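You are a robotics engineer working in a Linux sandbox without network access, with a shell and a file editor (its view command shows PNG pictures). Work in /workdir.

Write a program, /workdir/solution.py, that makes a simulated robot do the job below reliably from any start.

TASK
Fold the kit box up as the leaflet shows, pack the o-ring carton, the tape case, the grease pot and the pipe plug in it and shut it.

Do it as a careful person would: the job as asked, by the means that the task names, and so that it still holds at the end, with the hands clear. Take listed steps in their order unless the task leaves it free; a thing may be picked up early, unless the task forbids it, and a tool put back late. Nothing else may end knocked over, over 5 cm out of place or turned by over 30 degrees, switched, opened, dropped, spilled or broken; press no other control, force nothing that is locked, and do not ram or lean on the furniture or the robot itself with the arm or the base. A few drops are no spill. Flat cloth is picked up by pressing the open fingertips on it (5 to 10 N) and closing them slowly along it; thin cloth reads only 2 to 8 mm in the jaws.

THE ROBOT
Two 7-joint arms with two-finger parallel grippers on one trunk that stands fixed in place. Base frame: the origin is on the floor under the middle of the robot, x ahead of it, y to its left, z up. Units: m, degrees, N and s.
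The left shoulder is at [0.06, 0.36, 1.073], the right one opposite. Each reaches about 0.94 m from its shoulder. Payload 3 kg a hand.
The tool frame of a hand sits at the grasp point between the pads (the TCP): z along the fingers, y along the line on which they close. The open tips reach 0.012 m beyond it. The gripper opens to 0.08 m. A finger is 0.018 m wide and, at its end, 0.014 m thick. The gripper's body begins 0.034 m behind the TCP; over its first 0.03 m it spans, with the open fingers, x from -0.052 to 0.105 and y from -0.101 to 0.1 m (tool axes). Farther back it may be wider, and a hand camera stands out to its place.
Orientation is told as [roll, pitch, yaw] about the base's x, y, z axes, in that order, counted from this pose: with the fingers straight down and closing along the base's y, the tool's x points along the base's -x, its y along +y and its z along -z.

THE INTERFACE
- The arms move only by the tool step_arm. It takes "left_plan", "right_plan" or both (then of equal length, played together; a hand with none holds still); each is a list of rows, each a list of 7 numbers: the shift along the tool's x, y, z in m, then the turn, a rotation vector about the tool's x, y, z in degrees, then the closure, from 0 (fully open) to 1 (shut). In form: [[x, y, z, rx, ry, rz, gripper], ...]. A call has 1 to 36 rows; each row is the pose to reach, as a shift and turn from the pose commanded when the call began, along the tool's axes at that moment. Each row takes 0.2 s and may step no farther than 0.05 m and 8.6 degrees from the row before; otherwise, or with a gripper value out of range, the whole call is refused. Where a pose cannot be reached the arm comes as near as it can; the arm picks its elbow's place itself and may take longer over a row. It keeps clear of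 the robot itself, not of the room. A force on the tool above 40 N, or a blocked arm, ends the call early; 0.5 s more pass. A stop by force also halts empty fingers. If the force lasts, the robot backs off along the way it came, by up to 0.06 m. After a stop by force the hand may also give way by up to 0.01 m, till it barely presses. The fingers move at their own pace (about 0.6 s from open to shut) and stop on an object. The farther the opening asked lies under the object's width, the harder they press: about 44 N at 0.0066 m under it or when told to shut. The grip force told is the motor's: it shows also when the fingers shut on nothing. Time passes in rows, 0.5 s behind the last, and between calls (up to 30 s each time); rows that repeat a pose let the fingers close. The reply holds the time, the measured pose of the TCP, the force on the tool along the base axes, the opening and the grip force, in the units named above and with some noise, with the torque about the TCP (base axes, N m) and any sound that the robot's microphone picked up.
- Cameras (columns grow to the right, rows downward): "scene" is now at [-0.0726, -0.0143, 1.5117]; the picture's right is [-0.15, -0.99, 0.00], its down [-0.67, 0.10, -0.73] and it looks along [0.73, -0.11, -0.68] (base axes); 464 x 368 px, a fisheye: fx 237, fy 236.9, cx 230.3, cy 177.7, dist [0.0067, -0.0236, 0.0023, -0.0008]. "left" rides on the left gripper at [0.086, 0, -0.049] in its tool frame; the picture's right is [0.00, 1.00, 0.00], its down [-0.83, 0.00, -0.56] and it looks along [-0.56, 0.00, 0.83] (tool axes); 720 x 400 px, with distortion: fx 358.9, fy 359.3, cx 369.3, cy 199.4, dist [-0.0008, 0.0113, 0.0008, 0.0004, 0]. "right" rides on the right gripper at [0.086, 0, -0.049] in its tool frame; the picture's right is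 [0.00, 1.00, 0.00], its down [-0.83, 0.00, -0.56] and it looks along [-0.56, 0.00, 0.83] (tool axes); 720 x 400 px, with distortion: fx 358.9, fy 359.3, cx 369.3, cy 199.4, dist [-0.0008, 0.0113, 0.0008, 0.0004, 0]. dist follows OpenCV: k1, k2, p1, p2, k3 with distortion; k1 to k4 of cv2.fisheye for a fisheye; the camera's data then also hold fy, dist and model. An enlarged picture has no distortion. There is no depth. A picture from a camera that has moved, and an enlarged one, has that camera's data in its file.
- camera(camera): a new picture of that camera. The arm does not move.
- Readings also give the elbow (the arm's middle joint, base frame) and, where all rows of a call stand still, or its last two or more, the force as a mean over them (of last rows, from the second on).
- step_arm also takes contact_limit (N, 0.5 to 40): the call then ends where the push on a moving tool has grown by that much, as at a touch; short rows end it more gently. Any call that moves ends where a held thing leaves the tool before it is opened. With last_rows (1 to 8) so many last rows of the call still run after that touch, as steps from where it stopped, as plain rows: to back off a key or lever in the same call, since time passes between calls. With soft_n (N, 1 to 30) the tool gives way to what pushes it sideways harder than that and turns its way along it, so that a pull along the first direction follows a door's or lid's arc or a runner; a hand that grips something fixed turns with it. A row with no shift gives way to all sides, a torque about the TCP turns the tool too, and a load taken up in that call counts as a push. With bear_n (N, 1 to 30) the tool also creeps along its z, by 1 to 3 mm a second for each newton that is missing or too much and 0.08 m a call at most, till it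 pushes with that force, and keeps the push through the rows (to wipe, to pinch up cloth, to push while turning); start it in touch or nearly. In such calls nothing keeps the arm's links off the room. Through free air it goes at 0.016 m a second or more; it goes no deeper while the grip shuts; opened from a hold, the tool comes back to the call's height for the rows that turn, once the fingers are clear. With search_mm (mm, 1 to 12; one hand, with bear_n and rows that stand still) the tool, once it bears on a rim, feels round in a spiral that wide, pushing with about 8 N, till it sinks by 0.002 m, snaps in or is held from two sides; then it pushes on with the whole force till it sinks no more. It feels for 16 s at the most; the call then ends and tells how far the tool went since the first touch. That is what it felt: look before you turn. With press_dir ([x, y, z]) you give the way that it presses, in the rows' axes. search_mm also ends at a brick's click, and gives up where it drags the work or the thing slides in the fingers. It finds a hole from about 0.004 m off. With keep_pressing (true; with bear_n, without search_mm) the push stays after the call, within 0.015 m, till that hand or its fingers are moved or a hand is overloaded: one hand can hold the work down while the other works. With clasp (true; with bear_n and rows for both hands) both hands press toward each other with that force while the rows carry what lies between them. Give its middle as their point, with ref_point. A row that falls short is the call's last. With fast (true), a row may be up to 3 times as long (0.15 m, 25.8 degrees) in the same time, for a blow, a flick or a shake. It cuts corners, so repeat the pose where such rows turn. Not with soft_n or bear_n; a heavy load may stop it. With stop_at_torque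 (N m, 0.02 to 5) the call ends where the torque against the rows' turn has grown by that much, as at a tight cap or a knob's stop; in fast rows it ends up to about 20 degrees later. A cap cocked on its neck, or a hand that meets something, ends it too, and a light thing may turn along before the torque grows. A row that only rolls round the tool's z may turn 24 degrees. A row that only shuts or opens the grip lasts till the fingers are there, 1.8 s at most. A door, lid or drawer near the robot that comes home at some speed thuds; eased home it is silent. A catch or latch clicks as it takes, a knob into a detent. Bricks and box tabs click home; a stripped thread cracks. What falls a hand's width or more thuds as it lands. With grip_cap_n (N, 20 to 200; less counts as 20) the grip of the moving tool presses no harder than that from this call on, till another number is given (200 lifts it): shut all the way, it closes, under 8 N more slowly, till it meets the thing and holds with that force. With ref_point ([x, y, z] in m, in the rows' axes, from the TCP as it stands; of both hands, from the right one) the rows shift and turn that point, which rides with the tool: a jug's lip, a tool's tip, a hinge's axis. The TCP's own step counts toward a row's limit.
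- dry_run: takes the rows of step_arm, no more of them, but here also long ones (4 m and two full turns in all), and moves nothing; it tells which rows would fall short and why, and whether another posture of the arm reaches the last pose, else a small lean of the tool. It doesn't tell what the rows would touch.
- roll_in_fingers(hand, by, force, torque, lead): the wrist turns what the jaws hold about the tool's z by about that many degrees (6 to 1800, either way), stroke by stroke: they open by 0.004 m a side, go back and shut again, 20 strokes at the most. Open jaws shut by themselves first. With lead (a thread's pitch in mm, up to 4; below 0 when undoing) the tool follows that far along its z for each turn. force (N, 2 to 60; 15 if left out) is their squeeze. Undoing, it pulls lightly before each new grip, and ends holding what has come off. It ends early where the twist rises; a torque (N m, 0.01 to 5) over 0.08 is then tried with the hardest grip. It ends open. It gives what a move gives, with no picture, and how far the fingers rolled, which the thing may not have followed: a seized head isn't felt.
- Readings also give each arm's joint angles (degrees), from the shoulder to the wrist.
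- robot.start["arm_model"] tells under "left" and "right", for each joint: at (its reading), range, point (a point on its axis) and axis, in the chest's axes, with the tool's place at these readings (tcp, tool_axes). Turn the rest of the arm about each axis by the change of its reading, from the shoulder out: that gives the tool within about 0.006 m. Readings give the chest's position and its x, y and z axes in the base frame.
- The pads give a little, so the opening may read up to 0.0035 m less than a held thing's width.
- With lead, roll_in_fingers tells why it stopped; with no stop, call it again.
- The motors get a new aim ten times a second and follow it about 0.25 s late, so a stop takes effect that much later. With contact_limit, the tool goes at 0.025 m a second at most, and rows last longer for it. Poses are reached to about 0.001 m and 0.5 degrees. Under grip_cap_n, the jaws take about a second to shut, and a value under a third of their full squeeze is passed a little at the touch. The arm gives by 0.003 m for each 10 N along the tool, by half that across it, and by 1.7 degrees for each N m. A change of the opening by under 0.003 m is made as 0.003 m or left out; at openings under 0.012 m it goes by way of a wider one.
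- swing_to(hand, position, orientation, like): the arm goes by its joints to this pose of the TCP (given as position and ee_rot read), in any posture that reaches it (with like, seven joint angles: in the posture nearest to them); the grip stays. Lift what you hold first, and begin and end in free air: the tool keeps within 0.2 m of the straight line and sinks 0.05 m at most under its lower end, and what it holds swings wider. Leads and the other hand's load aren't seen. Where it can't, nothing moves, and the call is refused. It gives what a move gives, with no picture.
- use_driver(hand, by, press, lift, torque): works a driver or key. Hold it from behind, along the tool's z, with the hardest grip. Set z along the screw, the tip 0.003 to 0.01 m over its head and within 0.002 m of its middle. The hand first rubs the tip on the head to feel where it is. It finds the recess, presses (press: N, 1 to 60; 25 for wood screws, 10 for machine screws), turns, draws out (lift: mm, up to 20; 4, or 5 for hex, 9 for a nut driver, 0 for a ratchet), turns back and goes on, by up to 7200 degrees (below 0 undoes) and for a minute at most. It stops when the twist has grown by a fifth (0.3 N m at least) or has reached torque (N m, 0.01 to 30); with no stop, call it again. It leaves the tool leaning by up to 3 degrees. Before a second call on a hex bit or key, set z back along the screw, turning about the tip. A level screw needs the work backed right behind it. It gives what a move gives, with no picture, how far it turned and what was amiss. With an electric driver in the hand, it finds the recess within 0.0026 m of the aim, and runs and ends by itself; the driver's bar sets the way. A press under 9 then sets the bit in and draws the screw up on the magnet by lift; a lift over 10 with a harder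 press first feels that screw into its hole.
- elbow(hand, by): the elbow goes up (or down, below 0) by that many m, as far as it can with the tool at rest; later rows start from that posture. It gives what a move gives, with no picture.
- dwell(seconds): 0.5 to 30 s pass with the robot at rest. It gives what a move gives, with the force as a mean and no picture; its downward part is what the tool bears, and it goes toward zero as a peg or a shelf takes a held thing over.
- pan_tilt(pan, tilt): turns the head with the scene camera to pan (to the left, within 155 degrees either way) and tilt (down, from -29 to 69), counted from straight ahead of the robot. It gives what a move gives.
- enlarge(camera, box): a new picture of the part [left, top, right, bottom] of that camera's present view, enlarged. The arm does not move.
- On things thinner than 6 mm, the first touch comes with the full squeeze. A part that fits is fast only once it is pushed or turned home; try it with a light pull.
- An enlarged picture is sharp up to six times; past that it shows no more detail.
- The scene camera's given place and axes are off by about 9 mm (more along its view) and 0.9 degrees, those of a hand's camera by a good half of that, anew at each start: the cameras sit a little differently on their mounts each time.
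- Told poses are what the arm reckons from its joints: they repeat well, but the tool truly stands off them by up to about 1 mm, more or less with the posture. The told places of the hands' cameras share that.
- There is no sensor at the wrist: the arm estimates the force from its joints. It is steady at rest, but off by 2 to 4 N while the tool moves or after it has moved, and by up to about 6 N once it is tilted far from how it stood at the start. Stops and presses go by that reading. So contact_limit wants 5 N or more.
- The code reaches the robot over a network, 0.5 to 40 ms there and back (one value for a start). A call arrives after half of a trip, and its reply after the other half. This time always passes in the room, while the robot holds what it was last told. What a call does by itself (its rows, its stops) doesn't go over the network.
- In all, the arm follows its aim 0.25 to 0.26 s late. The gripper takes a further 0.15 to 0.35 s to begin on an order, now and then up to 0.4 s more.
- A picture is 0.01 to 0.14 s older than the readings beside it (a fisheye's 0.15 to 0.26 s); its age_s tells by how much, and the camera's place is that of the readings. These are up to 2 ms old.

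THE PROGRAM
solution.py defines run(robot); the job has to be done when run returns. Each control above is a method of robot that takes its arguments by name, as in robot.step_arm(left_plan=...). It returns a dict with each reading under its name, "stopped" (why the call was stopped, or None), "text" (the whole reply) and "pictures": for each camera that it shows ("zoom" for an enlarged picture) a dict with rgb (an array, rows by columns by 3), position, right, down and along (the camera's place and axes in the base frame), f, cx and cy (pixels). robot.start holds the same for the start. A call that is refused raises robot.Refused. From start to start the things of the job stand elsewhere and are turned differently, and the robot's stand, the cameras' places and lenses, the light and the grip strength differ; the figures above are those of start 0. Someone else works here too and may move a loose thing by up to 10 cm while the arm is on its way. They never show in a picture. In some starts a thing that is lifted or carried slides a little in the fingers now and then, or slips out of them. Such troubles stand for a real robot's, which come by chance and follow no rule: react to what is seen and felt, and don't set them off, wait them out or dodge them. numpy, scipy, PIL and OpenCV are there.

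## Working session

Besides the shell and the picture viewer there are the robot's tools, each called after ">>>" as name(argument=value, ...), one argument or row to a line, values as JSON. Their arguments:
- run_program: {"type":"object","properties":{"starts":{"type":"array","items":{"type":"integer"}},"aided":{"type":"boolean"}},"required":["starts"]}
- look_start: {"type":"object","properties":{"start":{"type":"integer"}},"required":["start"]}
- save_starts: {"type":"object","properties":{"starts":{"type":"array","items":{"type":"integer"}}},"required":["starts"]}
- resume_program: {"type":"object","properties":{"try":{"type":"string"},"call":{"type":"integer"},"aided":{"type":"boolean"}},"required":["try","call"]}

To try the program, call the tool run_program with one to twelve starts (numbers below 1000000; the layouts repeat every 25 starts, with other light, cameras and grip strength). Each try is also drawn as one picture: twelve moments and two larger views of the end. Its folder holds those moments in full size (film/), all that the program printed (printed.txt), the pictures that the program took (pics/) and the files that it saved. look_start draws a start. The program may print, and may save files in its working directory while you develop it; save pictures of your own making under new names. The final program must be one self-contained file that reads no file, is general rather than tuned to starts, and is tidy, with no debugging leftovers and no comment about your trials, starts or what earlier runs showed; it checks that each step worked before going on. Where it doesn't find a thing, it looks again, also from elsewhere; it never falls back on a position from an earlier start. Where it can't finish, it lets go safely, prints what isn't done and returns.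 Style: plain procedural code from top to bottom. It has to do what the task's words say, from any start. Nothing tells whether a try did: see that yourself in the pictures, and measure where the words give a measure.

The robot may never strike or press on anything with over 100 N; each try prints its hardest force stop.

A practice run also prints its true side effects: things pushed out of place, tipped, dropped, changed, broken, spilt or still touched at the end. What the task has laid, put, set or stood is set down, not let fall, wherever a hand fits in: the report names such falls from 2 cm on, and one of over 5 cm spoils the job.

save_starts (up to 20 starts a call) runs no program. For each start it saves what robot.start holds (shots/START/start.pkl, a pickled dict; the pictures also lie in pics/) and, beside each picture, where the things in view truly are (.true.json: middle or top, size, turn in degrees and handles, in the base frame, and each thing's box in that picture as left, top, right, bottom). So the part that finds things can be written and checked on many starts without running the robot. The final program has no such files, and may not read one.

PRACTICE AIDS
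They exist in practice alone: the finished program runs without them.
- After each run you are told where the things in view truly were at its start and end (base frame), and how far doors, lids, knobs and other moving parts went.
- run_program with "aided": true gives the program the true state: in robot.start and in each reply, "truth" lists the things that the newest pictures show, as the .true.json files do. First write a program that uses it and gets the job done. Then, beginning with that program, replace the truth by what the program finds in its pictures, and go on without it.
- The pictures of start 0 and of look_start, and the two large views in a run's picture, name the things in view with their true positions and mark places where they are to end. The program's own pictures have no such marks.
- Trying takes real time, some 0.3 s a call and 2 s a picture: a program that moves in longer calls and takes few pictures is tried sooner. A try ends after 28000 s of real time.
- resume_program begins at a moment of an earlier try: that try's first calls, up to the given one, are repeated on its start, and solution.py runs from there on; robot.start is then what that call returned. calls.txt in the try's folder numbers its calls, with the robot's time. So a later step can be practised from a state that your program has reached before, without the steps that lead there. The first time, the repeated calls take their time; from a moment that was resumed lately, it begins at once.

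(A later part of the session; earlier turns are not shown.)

```bash
cd /workdir && cat mk3.sh && ./mk3.sh final && python3 -m py_compile solution.py && wc solution.py && diff -r src keep/src_073 && echo same; grep -nE "open\(|pickle|truth|imwrite|\.save|start [0-9]|trial|debug" solution.py | head -20; awk 'length>120' solution.py | wc -l
```

```text
#!/bin/bash
# mk3.sh final | dev [extra.py|-] [stop] [run step]
python3 - "$@" <<'PY'
import sys,json,glob
a=sys.argv[1:]; src=''.join(open(f).read() for f in sorted(glob.glob('/workdir/src/*.py')))
if a[0]=='dev':
    res=None
    if len(a)>4:
        res=[d for d in map(json.loads,open(f'runs/{a[3]}/states.txt')) if d['k']==int(a[4])][0]; print('resume at call',res['n'])
    src+=f'\nRESUME={res!r}\nSTOP={int(a[2]) if len(a)>2 else 99}\n'+open('dev2.py').read()+(open(a[1]).read() if len(a)>1 and a[1]!='-' else '')
open('/workdir/solution.py','w').write(src)
PY
python3 -m py_compile /workdir/solution.py
 1534  9077 66548 solution.py
same
14
```

```bash
cd /workdir && sed -n 1,420p solution.py
```

```text
"""Fold the kit box, pack the four things in it and shut it.

Lengths are in mm and angles in degrees. Moves are planned in the box's frame: the origin lies on the table under
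the middle of its floor, u points to the front wall, v to the left of that and w up. The panels on the side of
positive v are called right. A pose of a hand is [u, v, w, yaw, lean along u, lean along v, opening].
"""
from types import SimpleNamespace

import cv2
import numpy as np
from scipy.ndimage import map_coordinates
from scipy.spatial.transform import Rotation

TABLE = 760.0
HANDS = ("left", "right")
RIGHT_SHOULDER = np.array([60.0, -360.0, 1073.0])
USUAL_JOINTS = {"left": [13, -12, 21, 145, 6, 46, -14], "right": [7, 22, 23, 104, -10, 56, -104]}
DOWN = np.diag([-1.0, 1.0, -1.0])
S = {}


class Trouble(Exception):
    """A step did not work."""


def need(condition, complaint):
    if not condition:
        raise Trouble(complaint)


# ---------------------------------------------------------------- moving the hands

def sin(a):
    return np.sin(np.radians(a))


def cos(a):
    return np.cos(np.radians(a))


def turned(xy, a):
    return np.asarray(xy, float) @ np.array([[cos(a), sin(a)], [-sin(a), cos(a)]])


def call(name, **arguments):
    try:
        reply = getattr(S["robot"], name)(**arguments)
    except S["robot"].Refused as refusal:
        raise Trouble(f"{name} was refused: {refusal}")
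    if "t" in reply:
        S["reply"] = reply
        S["clicks"] += reply["text"].count("click")
    return reply


def pose(uv, w, yaw, lean=(0, 0), gap=80):
    """Place of the fingertips, turn about the upright, lean of the hand's body and opening."""
    return np.array([uv[0], uv[1], w, yaw, lean[0], lean[1], gap], float)


def to_base(p):
    x, y, a = S["frame"]
    return pose(turned(p[:2], a) + (x, y), p[2], p[3] + a, turned(p[4:6], a), p[6])


def to_frame(p):
    x, y, a = S["frame"]
    return pose(turned(p[:2] - (x, y), -a), p[2], p[3] - a, turned(p[4:6], -a), p[6])


def tool(p):
    """TCP (m) and tool axes of a pose in the base frame."""
    lean = Rotation.from_rotvec([-p[5], p[4], 0], degrees=True)
    axes = (lean * Rotation.from_euler("z", p[3], degrees=True)).as_matrix() @ DOWN
    return (p[:3] + (0, 0, TABLE) - 12 * axes[:, 2]) / 1000, axes


def measured(hand, near_yaw=0):
    """A hand's pose in the base frame, by the last readings."""
    reply = S["reply"]
    turn = Rotation.from_euler("xyz", reply[hand + "_ee_rot"], degrees=True)
    up = turn.apply([0, 0, 1])
    lean = up[:2] * np.degrees(np.arccos(min(up[2], 1))) / max(np.hypot(*up[:2]), 1e-9)
    flat = Rotation.from_rotvec([lean[1], -lean[0], 0], degrees=True) * turn
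    yaw = near_yaw + (flat.as_euler("zyx", degrees=True)[0] - near_yaw + 180) % 360 - 180
    tip = np.array(reply[hand + "_position"]) * 1000 - 12 * up
    return pose(tip, tip[2] - TABLE, yaw, lean, opening(hand))


def opening(hand):
    return S["reply"][hand + "_grip_width"] * 1000


def at(hand):
    """The last pose planned for a hand."""
    return to_frame((S["queue"][hand] or [S["aim"][hand]])[-1])


def to(hand, goal, step=40, turn=8.3):
    """Plan a straight move in rows of at most step mm and turn degrees."""
    start = at(hand)
    way = goal - start
    rows = int(np.ceil(max(np.linalg.norm(way[:3]) / step, np.linalg.norm(way[3:6]) / turn, 1) - 1e-6))
    for k in range(1, rows + 1):
        S["queue"][hand].append(to_base(np.append((start + way * k / rows)[:6], goal[6])))


def shift(hand, uv=(0, 0), w=None, gap=None, step=40):
    p = at(hand)
    p[:2] += uv
    p[2] = p[2] if w is None else w
    p[6] = p[6] if gap is None else gap
    to(hand, p, step)


def stay(hand, rows=1):
    S["queue"][hand] += [to_base(at(hand))] * rows


def sync():
    """Let the hand with fewer planned rows wait for the other."""
    rows = max(len(q) for q in S["queue"].values())
    for hand in HANDS:
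        stay(hand, rows - len(S["queue"][hand]))


def over(hand, goal, height=85):
    """Plan to go up and across to a place above the goal."""
    if at(hand)[2] < height - 1:
        shift(hand, w=height, step=35)
    above = goal.copy()
    above[2] = max(height, goal[2])
    to(hand, above, 45)


def press(hand, goal, newton):
    """Plan to come down on flat card and bear on it."""
    touch = 3 + 9 * sin(np.hypot(*goal[4:6]))
    for w, step in ((touch + 12, 35), (touch + 4, 8), (touch - newton / 2.6, 2.6)):
        to(hand, pose(goal, w, goal[3], goal[4:6], goal[6]), step)


def plan_rows(hand, poses):
    origin, axes = tool(S["aim"][hand])
    rows = []
    for p in poses:
        tcp, goal = tool(p)
        turn = Rotation.from_matrix(axes.T @ goal).as_rotvec(degrees=True)
        rows.append([float(x) for x in (*axes.T @ (tcp - origin), *turn, np.clip(1 - p[6] / 80, 0, 1))])
    return rows


def play(**options):
    """Run the planned rows; tells whether they all ran."""
    hands = [hand for hand in HANDS if S["queue"][hand]]
    sync()
    queue, S["queue"] = S["queue"], {hand: [] for hand in HANDS}
    while queue["left"]:
        n = min(36, len(queue["left"]))
        while max(abs(p[3] - S["aim"][hand][3]) for hand in hands for p in queue[hand][:n]) > 160:
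            n -= 1
        reply = call("step_arm", **{hand + "_plan": plan_rows(hand, queue[hand][:n]) for hand in hands}, **options)
        for hand in hands:
            S["aim"][hand] = queue[hand][n - 1]
        if reply["stopped"] or "out of reach" in reply["text"]:
            for hand in HANDS:
                S["aim"][hand] = np.append(measured(hand, S["aim"][hand][3])[:6], S["aim"][hand][6])
            return False
        queue = {hand: rows[n:] for hand, rows in queue.items()}
    return True


def go(**options):
    need(play(**options), "a move ended early")


def usual_posture(hand):
    """Raise an arm's elbow, and swing the arm back into its usual posture if it has wandered far from that."""
    reply = call("elbow", hand=hand, by=0.3)
    if max(abs(np.subtract(reply[hand + "_joint angles"], USUAL_JOINTS[hand]))) > 60:
        call("swing_to", hand=hand, position=reply[hand + "_position"], orientation=reply[hand + "_ee_rot"],
             like=USUAL_JOINTS[hand])
        S["aim"][hand] = np.append(measured(hand, S["aim"][hand][3])[:6], S["aim"][hand][6])


# ---------------------------------------------------------------- the shape of the box

def both_sides(half):
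    return half + [(u, -v) for u, v in half[::-1]]


def blank():
    """The flat blank: each panel's parent, a point of its crease, the way away from the crease, and its outline."""
    panels = {
        "floor": (None, (-76.5, 0), (1, 0), both_sides([(-76.5, 86.5), (76.5, 86.5)])),
        "front wall": ("floor", (76.5, 0), (1, 0), both_sides([(76.5, 88), (124.9, 88)])),
        "wall top": ("front wall", (124.9, 0), (1, 0), both_sides([(124.9, 84), (131.6, 84)])),
        "inner wall": ("wall top", (131.6, 0), (1, 0), both_sides([(131.6, 83.8), (177.2, 81.3)])),
        "back wall": ("floor", (-76.5, 0), (-1, 0), both_sides([(-124.5, 86.5), (-76.5, 86.5)])),
        "lid": ("back wall", (-124.5, 0), (-1, 0), both_sides([(-267.5, 82.6), (-124.5, 82.6)])),
        "flap": ("lid", (-267.5, 0), (-1, 0), both_sides([(-307, 66.2), (-267.5, 77.5)])),
    }
    for side, sign in (("right", 1), ("left", -1)):
        for name, parent, crease, out, outline in (
            ("side", "floor", (0, 86.5), (0, 1), [(-73.2, 86.5), (-73.2, 134.3), (73.2, 134.3), (73.2, 86.5)]),
            ("front ear", side + " side", (73.2, 0), (1, 0),
             [(73.2, 89.5), (73.2, 132.5), (113.3, 132.5), (133, 122.8), (133, 89.5)]),
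            ("back ear", side + " side", (-73.2, 0), (-1, 0),
             [(-128.2, 89.5), (-128.2, 122.4), (-108, 132.5), (-73.2, 132.5), (-73.2, 89.5)]),
            ("wing", "lid", (0, 82), (0, 1),
             [(-260.6, 82), (-244.7, 122), (-174, 122), (-158, 113.7), (-144, 104.2), (-133.6, 93.6), (-130, 82)]),
            ("tab", "inner wall", (177.2, 0), (1, 0), [(177.2, 29), (177.2, 64.5), (180.2, 63.5), (180.2, 30)]),
        ):
            mirror = np.array([1, sign])
            panels[f"{side} {name}"] = (parent, mirror * crease, mirror * out, (mirror * outline)[::sign])
    return panels


def within(outline, points):
    corners = np.array(outline, float)
    along = np.roll(corners, -1, 0) - corners
    off = points[:, None, :2] - corners
    return (along[:, 0] * off[..., 1] - along[:, 1] * off[..., 0] <= 0).all(1)


def rim_points():
    """Points along the rims of all panels and of the floor's slots: their panel's number, place and outward
    direction, and for those on a crease the number of the panel that turns about it (else -1)."""
    outlines = [panel[3] for panel in PANELS.values()]
    slots = [[(68, v), (72.3, v), (72.3, v + 37), (68, v + 37)] for v in (29, -66)]
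    rows = []
    for k, outline in [*enumerate(outlines), *[(0, slot) for slot in slots]]:
        corners = np.array(outline, float)
        for a, b in zip(corners, np.roll(corners, -1, 0)):
            length = np.linalg.norm(b - a)
            count = int(length / 4) if length > 8 else 0
            rows += [[k, *a + (b - a) * (i + 0.5) / count, 0, *turned((b - a) / length, 90), 0] for i in range(count)]
    rows = np.array(rows)
    owner, place, outward = rows[:, 0].astype(int), rows[:, 1:4], rows[:, 4:]
    joints = [np.where(within(outline, place + 0.2 * outward) & (owner != k), np.maximum(owner, k), -1)
              for k, outline in enumerate(outlines)]
    return owner, place, outward, np.max(joints, 0)


PANELS = blank()
OWNER, EDGE, OUTWARD, JOINT = rim_points()


def spin(axis, a):
    x, y, z = axis
    cross = np.array([[0, -z, y], [z, 0, -x], [-y, x, 0]])
    return np.eye(3) + sin(a) * cross + (1 - cos(a)) * cross @ cross


def placed(frame, angles):
    """Turn and shift of each panel, from the flat blank's middle plane to the room."""
    places = {None: (spin((0, 0, 1), frame[2]), np.array([frame[0], frame[1], TABLE + 1.5]))}
    for name, (parent, crease, out, _) in PANELS.items():
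        turn, origin = places[parent]
        own = turn @ spin((out[1], -out[0], 0), angles.get(name, 0))
        places[name] = (own, origin + (turn - own)[:, :2] @ crease)
    return np.array([places[n][0] for n in PANELS]), np.array([places[n][1] for n in PANELS])


def apart(frame, other):
    """How far the blank's ends move between two of its places."""
    return max(np.linalg.norm(frame[:2] + turned((u, 0), frame[2]) - other[:2] - turned((u, 0), other[2]))
               for u in (-267, 130))


# ---------------------------------------------------------------- pictures

def camera_place(picture):
    """Place and axes of a picture's camera, corrected for the way it sits on its mount."""
    mount = S["mount"][picture["camera"]]
    axes = np.array([picture["right"], picture["down"], picture["along"]]).T
    skew = Rotation.from_rotvec(mount[3:], degrees=True).as_matrix()
    return picture["position"] * 1000 + axes @ mount[:3], axes @ skew


def project(picture, points):
    """Pixels of points in the room; those out of sight come to lie far outside."""
    origin, axes = camera_place(picture)
    x, y, z = np.moveaxis((points - origin) @ axes, -1, 0)
    k = picture.get("dist", np.zeros(5))
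    if picture.get("model") == "fisheye":
        r = np.hypot(x, y) + 1e-9
        a = np.arctan2(r, z)
        scale = a * np.polyval([*k[::-1], 1], a * a) / r
        x, y = x * scale, y * scale
    else:
        x, y = x / np.maximum(z, 1e-3), y / np.maximum(z, 1e-3)
        r = np.minimum(x * x + y * y, 3)
        scale = np.polyval([k[4], k[1], k[0], 1], r) + 2 * (k[2] * y + k[3] * x) * (r < 3)
        x, y = x * scale + k[3] * r, y * scale + k[2] * r
    return np.stack([picture["f"] * x + picture["cx"], picture.get("fy", picture["f"]) * y + picture["cy"]], -1)


def on_level(picture, pixel, height):
    """The point at this height over the table that a pixel of a hand's camera shows."""
    origin, axes = camera_place(picture)
    ray = axes @ [(pixel[0] - picture["cx"]) / picture["f"], (pixel[1] - picture["cy"]) / picture["f"], 1]
    return (origin + ray * (TABLE + height - origin[2]) / min(ray[2], -1e-3))[:2]


def sample(image, pixels):
    """Values of a one-channel image at these pixels, nan outside it."""
    return map_coordinates(image, [pixels[..., 1], pixels[..., 0]], order=1, cval=np.nan)


def top_view(picture, layer, xs, ys, height):
    """One of a picture's layers as seen from above, on a level plane at this height over the table."""
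    x, y = np.meshgrid(xs, ys, indexing="ij")
    return sample(picture[layer], project(picture, np.dstack([x, y, np.full(x.shape, TABLE + height)])))


def develop(picture):
    """Add layers to a picture: its true colours, their brightness and brownness, where they are the card's, and where
    they are lost in glare."""
    white = S["white"][picture["camera"]]
    rgb = cv2.GaussianBlur(picture["rgb"].astype(np.float32), (0, 0), 0.8)
    glare = (rgb.max(-1) > 245) & (rgb.min(-1) > 205)
    rgb = np.minimum(rgb / white, 250 / white.max())
    r, g, b = np.moveaxis(rgb, -1, 0)
    tint = np.log((r + 2) / (b + 2))
    hue_fits = (tint < 0.85) & (abs(np.log((r + 2) / (g + 2)) - 0.4 * tint) < 0.1)
    card = np.clip((tint - 0.17) / 0.15, 0, 1) * hue_fits
    picture.update(colour=rgb, light=np.log(g + 10), brown=r - b, card=card, glare=glare)
    return picture


def balance(pictures):
    """Take each camera's colour cast from the palest things that it shows in these pictures."""
    for camera in {p["camera"] for p in pictures}:
        pixels = np.concatenate([p["rgb"][::4, ::4].reshape(-1, 3) for p in pictures if p["camera"] == camera])
        pixels = pixels[pixels.max(1) < 250].astype(float)
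        white = np.median(pixels[pixels.min(1) >= np.percentile(pixels.min(1), 90)], 0)
        S["white"][camera] = white / white[1]
    return [develop(p) for p in pictures]


def photo(camera):
    return develop(dict(call("camera", camera=camera)["pictures"][camera], camera=camera))


# ---------------------------------------------------------------- finding the box

def edge_points(picture, frame, angles, chosen):
    """The chosen rim points in the room, on the face that the camera sees, their outward and their face's directions."""
    turns, origins = placed(frame, angles)
    turn = turns[OWNER[chosen]]
    points = np.einsum("nij,nj->ni", turn, EDGE[chosen]) + origins[OWNER[chosen]]
    outward, face = np.einsum("nij,nj->ni", turn, OUTWARD[chosen]), turn[:, :, 2]
    facing = np.sign(np.sum((camera_place(picture)[0] - points) * face, 1))
    facing *= 1 - 1.5 * np.maximum(outward[:, 2], 0) * (JOINT[chosen] < 0)
    return points + 1.5 * facing[:, None] * face, outward, face


def edges_in_view(picture, frame, angles, chosen, outline):
    """Those of the chosen rim points that no panel hides (with outline: and that have no card behind them),
    with their pixels, their normals in the picture and the pixels to a mm."""
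    points, outward, face = edge_points(picture, frame, angles, chosen)
    eye = camera_place(picture)[0]
    pixels = project(picture, points)
    along = project(picture, points + np.cross(face, outward)) - pixels
    normals = turned(along, 90) / np.maximum(np.linalg.norm(along, axis=1, keepdims=True), 1e-9)
    across = np.sum((project(picture, points + outward) - pixels) * normals, 1)
    scale = picture["f"] / np.linalg.norm(points - eye, axis=1)
    size = np.array(picture["rgb"].shape[1::-1])
    seen = (abs(across) > 0.15 * scale) & (pixels > 3).all(1) & (pixels < size - 4).all(1)
    beyond = points + outward * (2 * scale / np.maximum(abs(across), 0.15 * scale))[:, None]
    for k, (turn, origin, panel) in enumerate(zip(*placed(frame, angles), PANELS.values())):
        start = (eye - origin) @ turn
        for ends, anywhere in ((points - outward, False), (beyond, True))[:1 + outline]:
            ends = (ends - origin) @ turn
            through = start + (ends - start) * (start[2] / (start[2] - ends[:, 2:] + 1e-9))
            seen &= ~((anywhere | (start[2] * ends[:, 2] < 0)) & (OWNER[chosen] != k) & within(panel[3], through))
    return chosen[seen], pixels[seen], (normals * np.sign(across)[:, None])[seen], scale[seen]


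def edge_drop(picture, pixels, normals, offsets):
    """How fully (0 to 1) and how steeply the card's colour ends at these offsets (px) from edge points."""
    places = pixels[:, None] + offsets[..., None] * normals[:, None]
    deep, inner, near, outer = (sample(picture["brown"], places + step * normals[:, None]) for step in (-4.5, -3, -1.2, 1.2))
    on_card = sample(picture["card"], places - 3 * normals[:, None]) > 0.5
    return np.nan_to_num((near - outer) / (np.fmax.reduce([deep, inner, near]) + 3) * on_card), np.nan_to_num(near - outer)


def match_edges(picture, frame, angles, reach):
    """The rim points that the picture shows within reach (mm) of where they should be: their numbers, pixels,
    normals and scales, and how many were looked for."""
    chosen, pixels, normals, scale = edges_in_view(picture, frame, angles, np.arange(len(EDGE)), True)
    offsets = np.linspace(-1, 1, 41) * (reach * scale[:, None] + 1)
    drop, slope = edge_drop(picture, pixels, normals, offsets)
    peak = (drop[:, 1:-1] > 0.25) & (slope[:, 1:-1] >= slope[:, :-2]) & (slope[:, 1:-1] >= slope[:, 2:])
    best = np.argmax(peak * drop[:, 1:-1] * (1 - 0.5 * abs(np.linspace(-1, 1, 39))), 1) + 1
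    rows = np.arange(len(chosen))
    a, b, c = (slope[rows, best + i] for i in (-1, 0, 1))
    offset = offsets[rows, best] + (offsets[:, 1] - offsets[:, 0]) * (a - c) / np.minimum(2 * (a - 2 * b + c), -1e-6)
    found = peak.any(1)
    return chosen[found], (pixels + offset[:, None] * normals)[found], normals[found], scale[found], len(chosen)


def misfit(pictures, matches, frame, angles):
    """How far (mm) the matched edges lie from the model's."""
    return np.concatenate([
        np.sum((project(p, edge_points(p, frame, angles, chosen)[0]) - pixels) * normals, 1) / scale
        for p, (chosen, pixels, normals, scale, _) in zip(pictures, matches)])


def support(pictures, frame, angles):
    """The share of the box's outline that the pictures show where it should be."""
    matches = [match_edges(p, frame, angles, 2) for p in pictures]
    return np.sum(abs(misfit(pictures, matches, frame, angles)) < 1.2) / (sum(m[4] for m in matches) + 10)


def unpack(x, angles, loose, mounts):
    """Split the numbers of a fit into the box's place, its angles and the cameras' mounts."""
    S["mount"].update(zip(mounts, x[3 + len(loose):].reshape(-1, 6)))
    return x[:3], {**angles, **dict(zip(loose, x[3:]))}
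```

```bash
cd /workdir && sed -n 420,900p solution.py
```

```text
    return x[:3], {**angles, **dict(zip(loose, x[3:]))}


def fit_box(pictures, frame, angles, mounts=(), reaches=(8, 5, 3, 2, 2)):
    """Fit the box's place, with some play in its folds, and the named cameras' mounts to the edges in the pictures.
    Gives the place and its support."""
    loose = [name for name in angles if abs(angles[name]) > 4]
    model = (angles, loose, mounts)
    prior = np.r_[frame, [angles[name] for name in loose], np.zeros(6 * len(mounts))]
    doubt = np.r_[10, 10, 4, [2 if name in ("front wall", "wall top", "inner wall") else 6 for name in loose],
                  [3, 3, 6, 0.4, 0.4, 0.4] * len(mounts)]
    x = prior
    for reach in reaches:
        matches = [match_edges(p, *unpack(x, *model), reach) for p in pictures]
        error = misfit(pictures, matches, *unpack(x, *model))
        slopes = np.array([misfit(pictures, matches, *unpack(x + 0.01 * axis, *model)) - error
                           for axis in np.eye(len(x))]).T / 0.01
        step = np.zeros(len(x))
        for _ in range(6):
            weight = 0.3 / (1 + ((error + slopes @ step) / (reach / 4)) ** 2)
            normal = slopes.T @ (weight[:, None] * slopes) + np.diag(doubt ** -2.0)
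            step = -np.linalg.solve(normal, slopes.T @ (weight * error) + (x - prior) / doubt ** 2)
        x = x + step
    return x[:3], support(pictures, *unpack(x, *model))


def edge_contrast(picture, pixels, normals):
    """How clearly (0 to 1) the picture shows an edge with card inside it at these points."""
    steps = []
    for way in (normals, turned(normals, 90)):
        values = sample(picture["light"], pixels[:, None] + np.arange(-3, 3.1)[:, None] * way[:, None])
        steps.append(np.nan_to_num(abs(values[:, 2:] - values[:, :-2]).max(1)))
    shade = np.clip((steps[0] - steps[1] / 2) / 0.15, 0, 1) * (sample(picture["card"], pixels - 4 * normals) > 0.5)
    drop = np.clip(edge_drop(picture, pixels, normals, np.array([[-1.5, 0, 1.5]]))[0].max(1) / 0.4, 0, 1)
    return np.maximum(shade, drop)


def scan_angle(pictures, frame, angles, name, low, high):
    """The angle at which a panel's edges, with those of the panels beyond it, show best, and how well.
    Where two angles look much alike, the one near the expected angle is taken."""
    names, moving = list(PANELS), [name]
    for other in names:
        if PANELS[other][0] in moving and "ear" not in other:
            moving.append(other)
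    folded = [k for k, other in enumerate(names) if other != name and angles.get(other, 0) > 45]
    chosen = np.flatnonzero(np.isin(OWNER, [names.index(n) for n in moving]) & np.isin(JOINT, [-1] + folded))
    tried, scores = np.arange(low, high + 1, 2), []
    for a in tried:
        views = [edges_in_view(p, frame, {**angles, name: a}, chosen, False) for p in pictures]
        scores.append(sum(np.sum(edge_contrast(p, *view[1:3]) - 0.3) for p, view in zip(pictures, views)))
    best = np.argmax(scores * np.where(abs(tried - angles.get(name, 0)) < 16, 1.25, 1))
    return int(tried[best]), scores[best] / len(chosen)


def search_box(pictures, angles, middle, radius, turns):
    """The place near middle where the box's shape best covers what is card in the pictures, and how well."""
    cell, margin = 6, 60
    n = int(radius / cell)
    steps = np.arange(-n - margin, n + margin + 1) * cell
    maps = [sum(np.nan_to_num(2 * top_view(p, "card", middle[0] + steps, middle[1] + steps, 2 + 16 * level) - 1)
                for p in pictures) for level in range(9)]
    turn, origin = placed((0, 0, 0), angles)
    best = (None, -np.inf)
    for a in turns:
        score = np.zeros((2 * n + 1, 2 * n + 1))
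        for offset, weight in ((-8, 1.3), (8, -1)):
            points = (np.einsum("nij,nj->ni", turn[OWNER], EDGE + offset * OUTWARD) + origin[OWNER])[::2]
            levels = np.clip(np.round((points[:, 2] - TABLE) / 16), 0, 8).astype(int)
            for level, (i, j) in zip(levels, np.round(turned(points[:, :2], a) / cell).astype(int) + margin):
                score += weight * maps[level][i:i + 2 * n + 1, j:j + 2 * n + 1] / len(points)
        i, j = np.unravel_index(np.argmax(score), score.shape)
        if score[i, j] > best[1]:
            best = (np.array([middle[0] + (i - n) * cell, middle[1] + (j - n) * cell, a]), score[i, j])
    return best


def search_nearby(pictures, angles):
    return search_box(pictures, angles, S["frame"][:2], 132, S["frame"][2] + np.arange(-32, 33, 4))[0]


def judge(pictures, guess):
    """From a guess of the box's place: its place, the support of that, and its angles with the watched ones measured."""
    angles = dict(S["angles"])
    frame, share = fit_box(pictures, guess, angles)
    for name, low, high in S["watched"]:
        angle, score = scan_angle(pictures, frame, angles, name, low, high)
        if score > (0.15 if angles.get("lid", 0) > 80 else 0.2):
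            angles[name] = angle
    if S["watched"]:
        frame, share = fit_box(pictures, frame, angles)
    return frame, share, angles


def look(hands=HANDS, otherwise=None, least=0.35):
    """Find the box anew with the hands' cameras and measure the watched folds; tells how far it has moved.
    Otherwise gives the angles that the folds have if they have sprung back; its outline has to match those less."""
    pictures = [photo(hand) for hand in hands]
    frame, share, angles = judge(pictures, S["frame"])
    guess = search_nearby(pictures, angles)
    if apart(guess, frame) > 12:
        other = judge(pictures, guess)
        if other[1] > share + 0.15:
            frame, share, angles = other
    if otherwise and share < max(0.45, fit_box(pictures, frame, {**angles, **otherwise})[1]):
        S["angles"].update(otherwise)
        raise Trouble("the box does not have the shape it should")
    need(share > least, "the box is not seen where it was")
    moved = apart(frame, S["frame"])
    S["frame"], S["angles"] = frame, angles
    return moved


def corner_at(pictures, middle, a):
    """For a table that is turned by a: how clearly a corner shows behind middle and to its right, and where.
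    A stretch of edge that should be in view and is not counts against it."""
    along, across = np.arange(-560, 500, 3.0), np.arange(-330, 330, 3.0)
    flat = turned(np.stack(np.meshgrid(along, across, indexing="ij"), -1), a) + middle
    steps = np.zeros((2, len(along), len(across)))
    for p in pictures:
        pixels = project(p, np.dstack([flat, np.full(flat.shape[:2], TABLE)]))
        pale, card = sample(p["pale"], pixels), sample(p["card"], pixels)
        for axis in (0, 1):
            inner, outer = np.roll(pale, -1, axis), np.roll(pale, 1, axis)
            edge = np.clip((inner - outer - 0.05) / 0.25, 0, 1) * (inner > -0.4)
            bare = np.maximum(np.roll(card, 2, axis), np.roll(card, -2, axis)) < 0.8
            steps[axis] += np.nan_to_num((edge - 0.2) * bare)
    near = np.maximum(np.cumsum(steps[0, :, ::-1], 1)[:, ::-1], 0)
    side = np.maximum(np.cumsum(steps[1, ::-1], 0)[::-1], 0)
    score = cv2.GaussianBlur(np.sqrt(near * side) + (near + side) / 4, (3, 3), 0)
    score = score[2:np.searchsorted(along, -200), 2:np.searchsorted(across, -50)]
    i, j = np.unravel_index(np.argmax(score), score.shape)
    return score[i, j], *middle + turned((along[i + 2], across[j + 2]), a), a


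def find_corner(pictures, frame):
    """The table's corner behind the blank, with the direction of the edge that runs along it, and how clear it is."""
    for p in pictures:
        r, g, b = np.moveaxis(p["colour"] + 5, -1, 0)
        p["pale"] = np.log(g / np.percentile(np.min(p["colour"], -1), 97)) - 2 * abs(np.log(r / b))
    rough = max(corner_at(pictures, frame[:2], a) for a in frame[2] + np.arange(-42, 43, 2))
    score, *corner = max(corner_at(pictures, frame[:2], a) for a in rough[3] + np.arange(-1.5, 1.6, 0.5))
    return np.array(corner), score


# ---------------------------------------------------------------- finding the things

# Length, width and height of each thing, and its place in the box.
THINGS = {"o-ring carton": (56, 38, 22, (23, 27)), "tape case": (52, 52, 20, (-27, -28)),
          "grease pot": (36, 36, 22, (-38, 37)), "pipe plug": (32, 32, 23, (34, -39))}


def find_tray(picture):
    """The middle of the greenest patch of the table within the arms' reach."""
    r, g, b = np.moveaxis(np.log(picture["colour"] + 3), -1, 0)
    picture["green"] = 1.0 * ((g - r > 0.25) & (g - b > 0.1))
    xs, ys = np.arange(300, 1100, 5.0), np.arange(-800, 400, 5.0)
    green = cv2.blur(np.nan_to_num(top_view(picture, "green", xs, ys, 5)), (31, 31))
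    i, j = np.unravel_index(np.argmax(green), green.shape)
    return np.array([xs[i], ys[j]]) if green[i, j] > 0.1 else None


def colour_masks(picture, name):
    """Where a picture has a thing's colour, by a looser and a stricter measure, and with glare counted in."""
    r, g, b = np.moveaxis(np.log(picture["colour"] + 3), -1, 0)
    if name == "pipe plug":
        grey = (abs(r - g) < 0.17) & (abs(b - g) < 0.2) & (r - b < 0.2)
        return [grey & (g < np.percentile(g, 97) - darker) for darker in (0.55, 1.1)] + [grey]
    if name == "grease pot":
        masks = [(r > g - 0.08) & (g - b - 1.5 * abs(r - g) > yellow) for yellow in (0.17, 0.5)]
    elif name == "tape case":
        masks = [(r - g > pink) & (b - g > (r - g) / 2 - 0.15) for pink in (0.05, 0.17)]
    else:
        masks = [(b - r > blue) & (b - g > 0.4 * blue) for blue in (0.2, 0.45)]
    return masks + [masks[0] | picture["glare"]]


def blobs(picture, name):
    """Convex outlines of the patches of a thing's colour that lie wholly in the picture, and not down by the fingers."""
    rows, columns = picture["rgb"].shape[:2]
    found = []
    for mask in colour_masks(picture, name):
        mask = cv2.morphologyEx(mask.astype(np.uint8), cv2.MORPH_OPEN, np.ones((3, 3)))
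        mask = cv2.morphologyEx(mask, cv2.MORPH_CLOSE, np.ones((5, 5)))
        for contour in cv2.findContours(mask, cv2.RETR_LIST, cv2.CHAIN_APPROX_SIMPLE)[0]:
            left, top, across, down = cv2.boundingRect(contour)
            blob = cv2.convexHull(contour).astype(np.float32)
            area = cv2.contourArea(blob)
            filled = -cv2.contourArea(contour, True) > 0.5 * area
            in_view = min(left, top, columns - left - across, rows - top - down) >= 2 and top + down / 2 < 0.82 * rows
            if area > 200 and filled and in_view:
                found.append(blob)
    return found


def thing_size(name, roll):
    """Length, width and height of a thing that lies rolled about its length."""
    length, width, height, _ = THINGS[name]
    return (length, height, width) if roll == 90 else (length, width, height)


def thing_shape(name, roll, turn, view):
    """Points that span the coloured part of a thing, as far as it shows from the direction view."""
    length, width, height, _ = THINGS[name]
    ring = np.array([turned((width / 2, 0), a) for a in range(0, 360, 15)])
    if length > width:
        ring = np.array([(1, 1), (1, -1), (-1, -1), (-1, 1)]) * (length / 2, width / 2)
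    layers = {"grease pot": [(1, 14.5), (1, height)], "pipe plug": [(1, 0), (1, 12), (0.65, height)]}
    points = np.concatenate([np.c_[ring * size, np.full(len(ring), w - height / 2)]
                             for size, w in layers.get(name, [(1, 0), (1, height)])])
    axes = spin((0, 0, 1), turn) @ spin((1, 0, 0), roll)
    middle, view = axes @ points.mean(0), view @ axes / np.linalg.norm(view)
    if name == "grease pot" and view[2] < 0:
        points = points[points[:, :2] @ view[:2] >= 0]
    return points @ axes.T + (-middle[0], -middle[1], TABLE + 3.5 + thing_size(name, roll)[2] / 2)


def middle_of(contour):
    moments = cv2.moments(contour)
    return np.array([moments["m10"], moments["m01"]]) / max(moments["m00"], 1e-9)


def find_thing(picture, name, near, radius, tumbled):
    """The best match for a thing within radius of near: how well its outline fits (0 to 1), its place, turn and roll."""
    ways = [(turn, 0) for turn in range(0, 180 if name == "o-ring carton" else 1, 2)]
    if tumbled:
        ways += [(0, 180)] + [(turn, 90) for turn in range(0, 360, 6) if thing_size(name, 90)[2] < 40]
    best = (0, None, 0, 0)
    for blob in blobs(picture, name):
        seen = on_level(picture, middle_of(blob), 16)
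        if np.linalg.norm(seen - near) > radius:
            continue
        for turn, roll in ways:
            shape = thing_shape(name, roll, turn, camera_place(picture)[0] - (*seen, TABLE + 16))
            place = seen.copy()
            for _ in range(3):
                outline = cv2.convexHull(project(picture, shape + (*place, 0)).astype(np.float32))
                place += seen - on_level(picture, middle_of(outline), 16)
            shared = cv2.intersectConvexConvex(blob, outline)[0]
            fit = shared / (cv2.contourArea(blob) + cv2.contourArea(outline) - shared) - 0.04 * (roll > 0)
            if fit > best[0]:
                best = (fit, place, turn, roll)
    return best


# ---------------------------------------------------------------- getting the blank into place

def angle(name):
    return S["angles"].get(name, 0)


def home():
    """Where the box is worked on: along the table's edge, with the panels that are still to be raised on the table."""
    x, y, a = S["corner"]
    return np.append(turned((390 if angle("inner wall") > 45 else 330, 100), a) + (x, y), a)


def find_blank():
    """Find the blank and the tray roughly, turning the head if need be."""
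    for pan in (None, -10, -35, 20):
        if pan is not None:
            call("pan_tilt", pan=pan, tilt=42)
        pictures = balance([photo(camera) for camera in ("scene", *HANDS)])
        S["frame"], score = search_box(pictures, {}, (550, 0), 300, range(-180, 180, 4))
        S["tray"] = find_tray(pictures[0])
        if score > 0.5 and S["tray"] is not None:
            return
    need(score > 0.5, "the blank was not found")


def bearing(place):
    """The direction from a place on the table to the right shoulder."""
    return np.degrees(np.arctan2(*(RIGHT_SHOULDER[:2] - place)[::-1])) % 360


def viewing_pose(place):
    """Where the right hand's camera has a wide view of the table round a place."""
    yaw = bearing(place) - 25
    back = turned((1, 0), yaw)
    far = np.linalg.norm(place - RIGHT_SHOULDER[:2])
    place = place + turned((max(far - 850, 0), 0), bearing(place))
    return to_frame(pose(place + 30 * back, 190, yaw, np.interp(far, [620, 740], [0, 28]) * back))


def before_box(distance, v=0):
    return S["frame"][:2] + turned((distance, v), S["frame"][2])


def survey():
    """Look at the blank from four sides and at the table beyond it. That tells the blank's place, how the hands'
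    cameras sit and where the table ends."""
    to("left", pose((-200, 0), 200, -90), 45)
    to("right", pose((80, 0), 200, 90), 45)
    go()
    pictures = [photo(hand) for hand in HANDS]
    to("left", pose((-200, 0), 100, 0), 45)
    to("right", viewing_pose(before_box(250, -40)), 45)
    go()
    beyond = photo("right")
    to("right", pose((40, 0), 100, 180), 45)
    go()
    pictures += [photo(hand) for hand in HANDS]
    balance(pictures + [beyond])
    guess = search_nearby(pictures[2:], {})
    S["frame"] = fit_box(pictures, guess, {}, HANDS, (14, 10, 6, 4, 3, 2, 2))[0]
    if min(support([p], S["frame"], {}) for p in pictures) < 0.4:
        S["mount"].update({hand: np.zeros(6) for hand in HANDS})
        S["frame"] = guess
        raise Trouble("the views of the blank do not agree")
    corner, score = find_corner(pictures + [beyond], S["frame"])
    S["corner"] = corner if score > 25 else np.append(before_box(-330, -100), S["frame"][2])


def drag():
    """Slide the box to its working place under open fingertips: on the lid and, while the blank is flat, on the floor."""
    fingers = [("left", -200, 0)]
    if angle("right side") < 20:
        fingers.append(("right", 40, 180))
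    for _ in range(6):
        goal = home()
        way, turn = turned(goal[:2] - S["frame"][:2], -S["frame"][2]), goal[2] - S["frame"][2]
        if np.hypot(*way) < 7 and abs(turn) < 2.5:
            return
        for hand, u, yaw in fingers:
            press(hand, pose((u, 0), 0, yaw), 9)
        sync()
        far = max(np.hypot(*turned((u, 0), turn) + way - (u, 0)) for u in (-200, 40))
        for hand, u, yaw in fingers:
            for part in np.linspace(0, 1.12, int(far / 8) + 3):
                to(hand, pose(turned((u, 0), turn * part) + way * part, -0.5, yaw + turn * part))
            stay(hand)
        done = 0.9 if play() else 0.4
        for hand, _, _ in fingers:
            shift(hand, w=12, step=6)
            shift(hand, w=100)
        go()
        S["frame"] = S["frame"] + done * (goal - S["frame"])
        look()
    need(apart(S["frame"], home()) < 35, "the box does not slide")


def slide_home():
    """Plan to take the box to its working place with the right hand, which pinches a wall."""
    grip = at("right")
    S["frame"] = home()
    to("right", grip, 15)
    stay("right")


def approach(left, right):
    """Hover over these goals and look, till the box stays where it is. Hands that work close together turn first."""
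    between = np.linalg.norm(left[:2] - right[:2])
    if between < 200:
        away = np.pad((left - right)[:2] * 35 / between, (0, 5))
        over("left", left + away)
        over("right", right - away)
        sync()
    for _ in range(4):
        over("left", left)
        over("right", right)
        go()
        moved = look()
        need(angle("back wall") > 10 or apart(S["frame"], home()) < 45, "the box is out of place")
        if moved < 8:
            return
    raise Trouble("the box keeps moving")


# ---------------------------------------------------------------- side walls, wings and flap

def job(holder, hold, crease, out, length, pry_yaw, bite=7.5, yaw=90, lean=8, last=170):
    """How a flat panel is raised: one hand holds the card down, the other works at the panel's edge."""
    return SimpleNamespace(holder=holder, hold=hold, hand=HANDS[holder == "left"], crease=np.array(crease),
                           out=np.array(out), length=length, pry_yaw=pry_yaw, bite=bite, yaw=yaw, lean=lean, last=last)


FOLDS = {
    "right side": job("right", pose((26, -42), 0, 90, (0, -10), 60), (-26, 86.5), (0, 1), 47.8, 0, lean=22),
    "left side": job("left", pose((-26, 40), 0, -90, (0, 20), 60), (32, -86.5), (0, -1), 47.8, 180, bite=9),
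    "right wing": job("right", pose((-175, -50), 0, 90, (0, -10), 50), (-230, 82), (0, 1), 40, 0, yaw=-90, lean=15, last=174),
    "left wing": job("left", pose((-228, 45), 0, -90, (0, 18), 40), (-183, -82), (0, -1), 40, 180, last=174),
    "flap": job("right", pose((-148, -54), 0, 90, (0, -5), 80), (-267.5, 40), (-1, 0), 40, -90, bite=10),
}


def pry_pose(fold, x, w):
    """The open hand with the lower corner of its outer pad at x, w from the crease."""
    return pose(fold.crease + fold.out * (x - 40), w + 1.6, fold.pry_yaw, fold.out * 2.3)


def ramp_pose(fold, a, back=0):
    """The narrow side of the shut fingers behind a panel that stands at the angle a."""
    depth = np.interp(a, [40, 90], [9, 12])
    along = max(a, 90 - fold.lean)
    x = fold.length * cos(a) + 1.5 * sin(a) - depth * cos(along)
    w = 1.5 + fold.length * sin(a) - 1.5 * cos(a) - depth * sin(along)
    if a < 90:
        w = max(w, 1 + 18 * sin(fold.lean))
    return pose(fold.crease + fold.out * (x + 9 * cos(fold.lean) + back), w - 9 * sin(fold.lean), fold.yaw,
                fold.out * fold.lean, 0)


def hover(fold):
    goals = {fold.holder: fold.hold, fold.hand: pry_pose(fold, fold.length + 6, 0)}
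    approach(goals["left"], goals["right"])


def hold_down(fold, newton):
    press(fold.holder, fold.hold, 19)
    stay(fold.holder, 2)
    go()
    force = S["reply"][fold.holder + "_contact_force"][2]
    need(force > 6, "the holding hand feels no card")
    shift(fold.holder, w=at(fold.holder)[2] - np.clip((newton - force) / 2.5, 0, 5), step=2)


def pry(fold):
    """Plan to raise a flat panel's edge off the table with the outer pad, in two strokes."""
    hand, length, bite = fold.hand, fold.length, fold.bite + 0.7 * S["attempt"]
    for x, w, step in ((length + 6, 10, 35), (length + 6, -0.7, 4), (length - bite, -0.4, 4)):
        to(hand, pry_pose(fold, x, w), step)
    stay(hand)
    for a in np.linspace(5, 26, 5):
        to(hand, pry_pose(fold, (length - bite) * cos(a), 0.7 + (length - bite) * sin(a)), 6)
    stay(hand)
    for x, w, step in ((length - 2, 9, 7), (length + 6, 4, 7), (length + 6, -0.2, 6), (length - bite + 1.5, 0.1, 4)):
        to(hand, pry_pose(fold, x, w), step)
    stay(hand)
    for a in np.linspace(12, 62, 8):
        squeeze = np.interp(a, [25, 55], [bite - 1.5, 1])
        to(hand, pry_pose(fold, length * cos(a) - squeeze, length * (sin(a) - sin(6)) - np.interp(a, [30, 60], [0, 3])), 8)
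    stay(hand, 2)


def fold_over(fold):
    """Plan to fold a raised panel far past upright and to keep it there a while, so that it springs back to upright."""
    hand = fold.hand
    over(hand, ramp_pose(fold, 22, 10), 60)
    to(hand, ramp_pose(fold, 22, 10), 30)
    to(hand, ramp_pose(fold, 22), 7)
    for a in [*np.linspace(31, 130, 12), *np.linspace(130, fold.last, 9)[1:]]:
        to(hand, ramp_pose(fold, a))
    stay(hand, 15)
    for a in np.linspace(fold.last, 95, 5)[1:]:
        to(hand, ramp_pose(fold, a))
    shift(hand, fold.out * 22, w=45, step=15)
    shift(hand, w=85)


def fold_panel(name):
    """Stand a side wall or a wing of the lid upright."""
    fold = FOLDS[name]
    ears = [other for other in PANELS if PANELS[other][0] == name]
    rest, least = (87, 66) if ears else (94, 86)
    S["watched"] = [(name, 0, 120)] + [(ear, -44, 10) for ear in ears]
    hover(fold)
    if angle(name) >= rest - 6:
        return
    hold_down(fold, 23)
    if angle(name) < 22:
        held_at = measured(fold.holder)[:2]
        pry(fold)
        to(fold.hand, pry_pose(fold, fold.length * cos(40), fold.length * sin(40) - 8), 10)
        to(fold.hand, pry_pose(fold, fold.length + 6, 14), 10)
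        go()
        # The card creeps along with the holding hand while the other one pushes at it.
        S["frame"] = S["frame"] + (*measured(fold.holder)[:2] - held_at, 0)
    fold_over(fold)
    sync()
    shift(fold.holder, w=85)
    S["angles"].update({name: rest}, **{ear: -29 for ear in ears})
    go()
    look()
    need(angle(name) >= least, f"the {name} does not stand")


def flap_pose(a):
    """The left hand's outer pad behind the flap when that stands at the angle a."""
    x, w = turned((40, -1.5), a) - turned((np.interp(a, [60, 90], [8, 11]), 0), max(a, 90))
    return pry_pose(FOLDS["flap"], x, w + 1.5)
```

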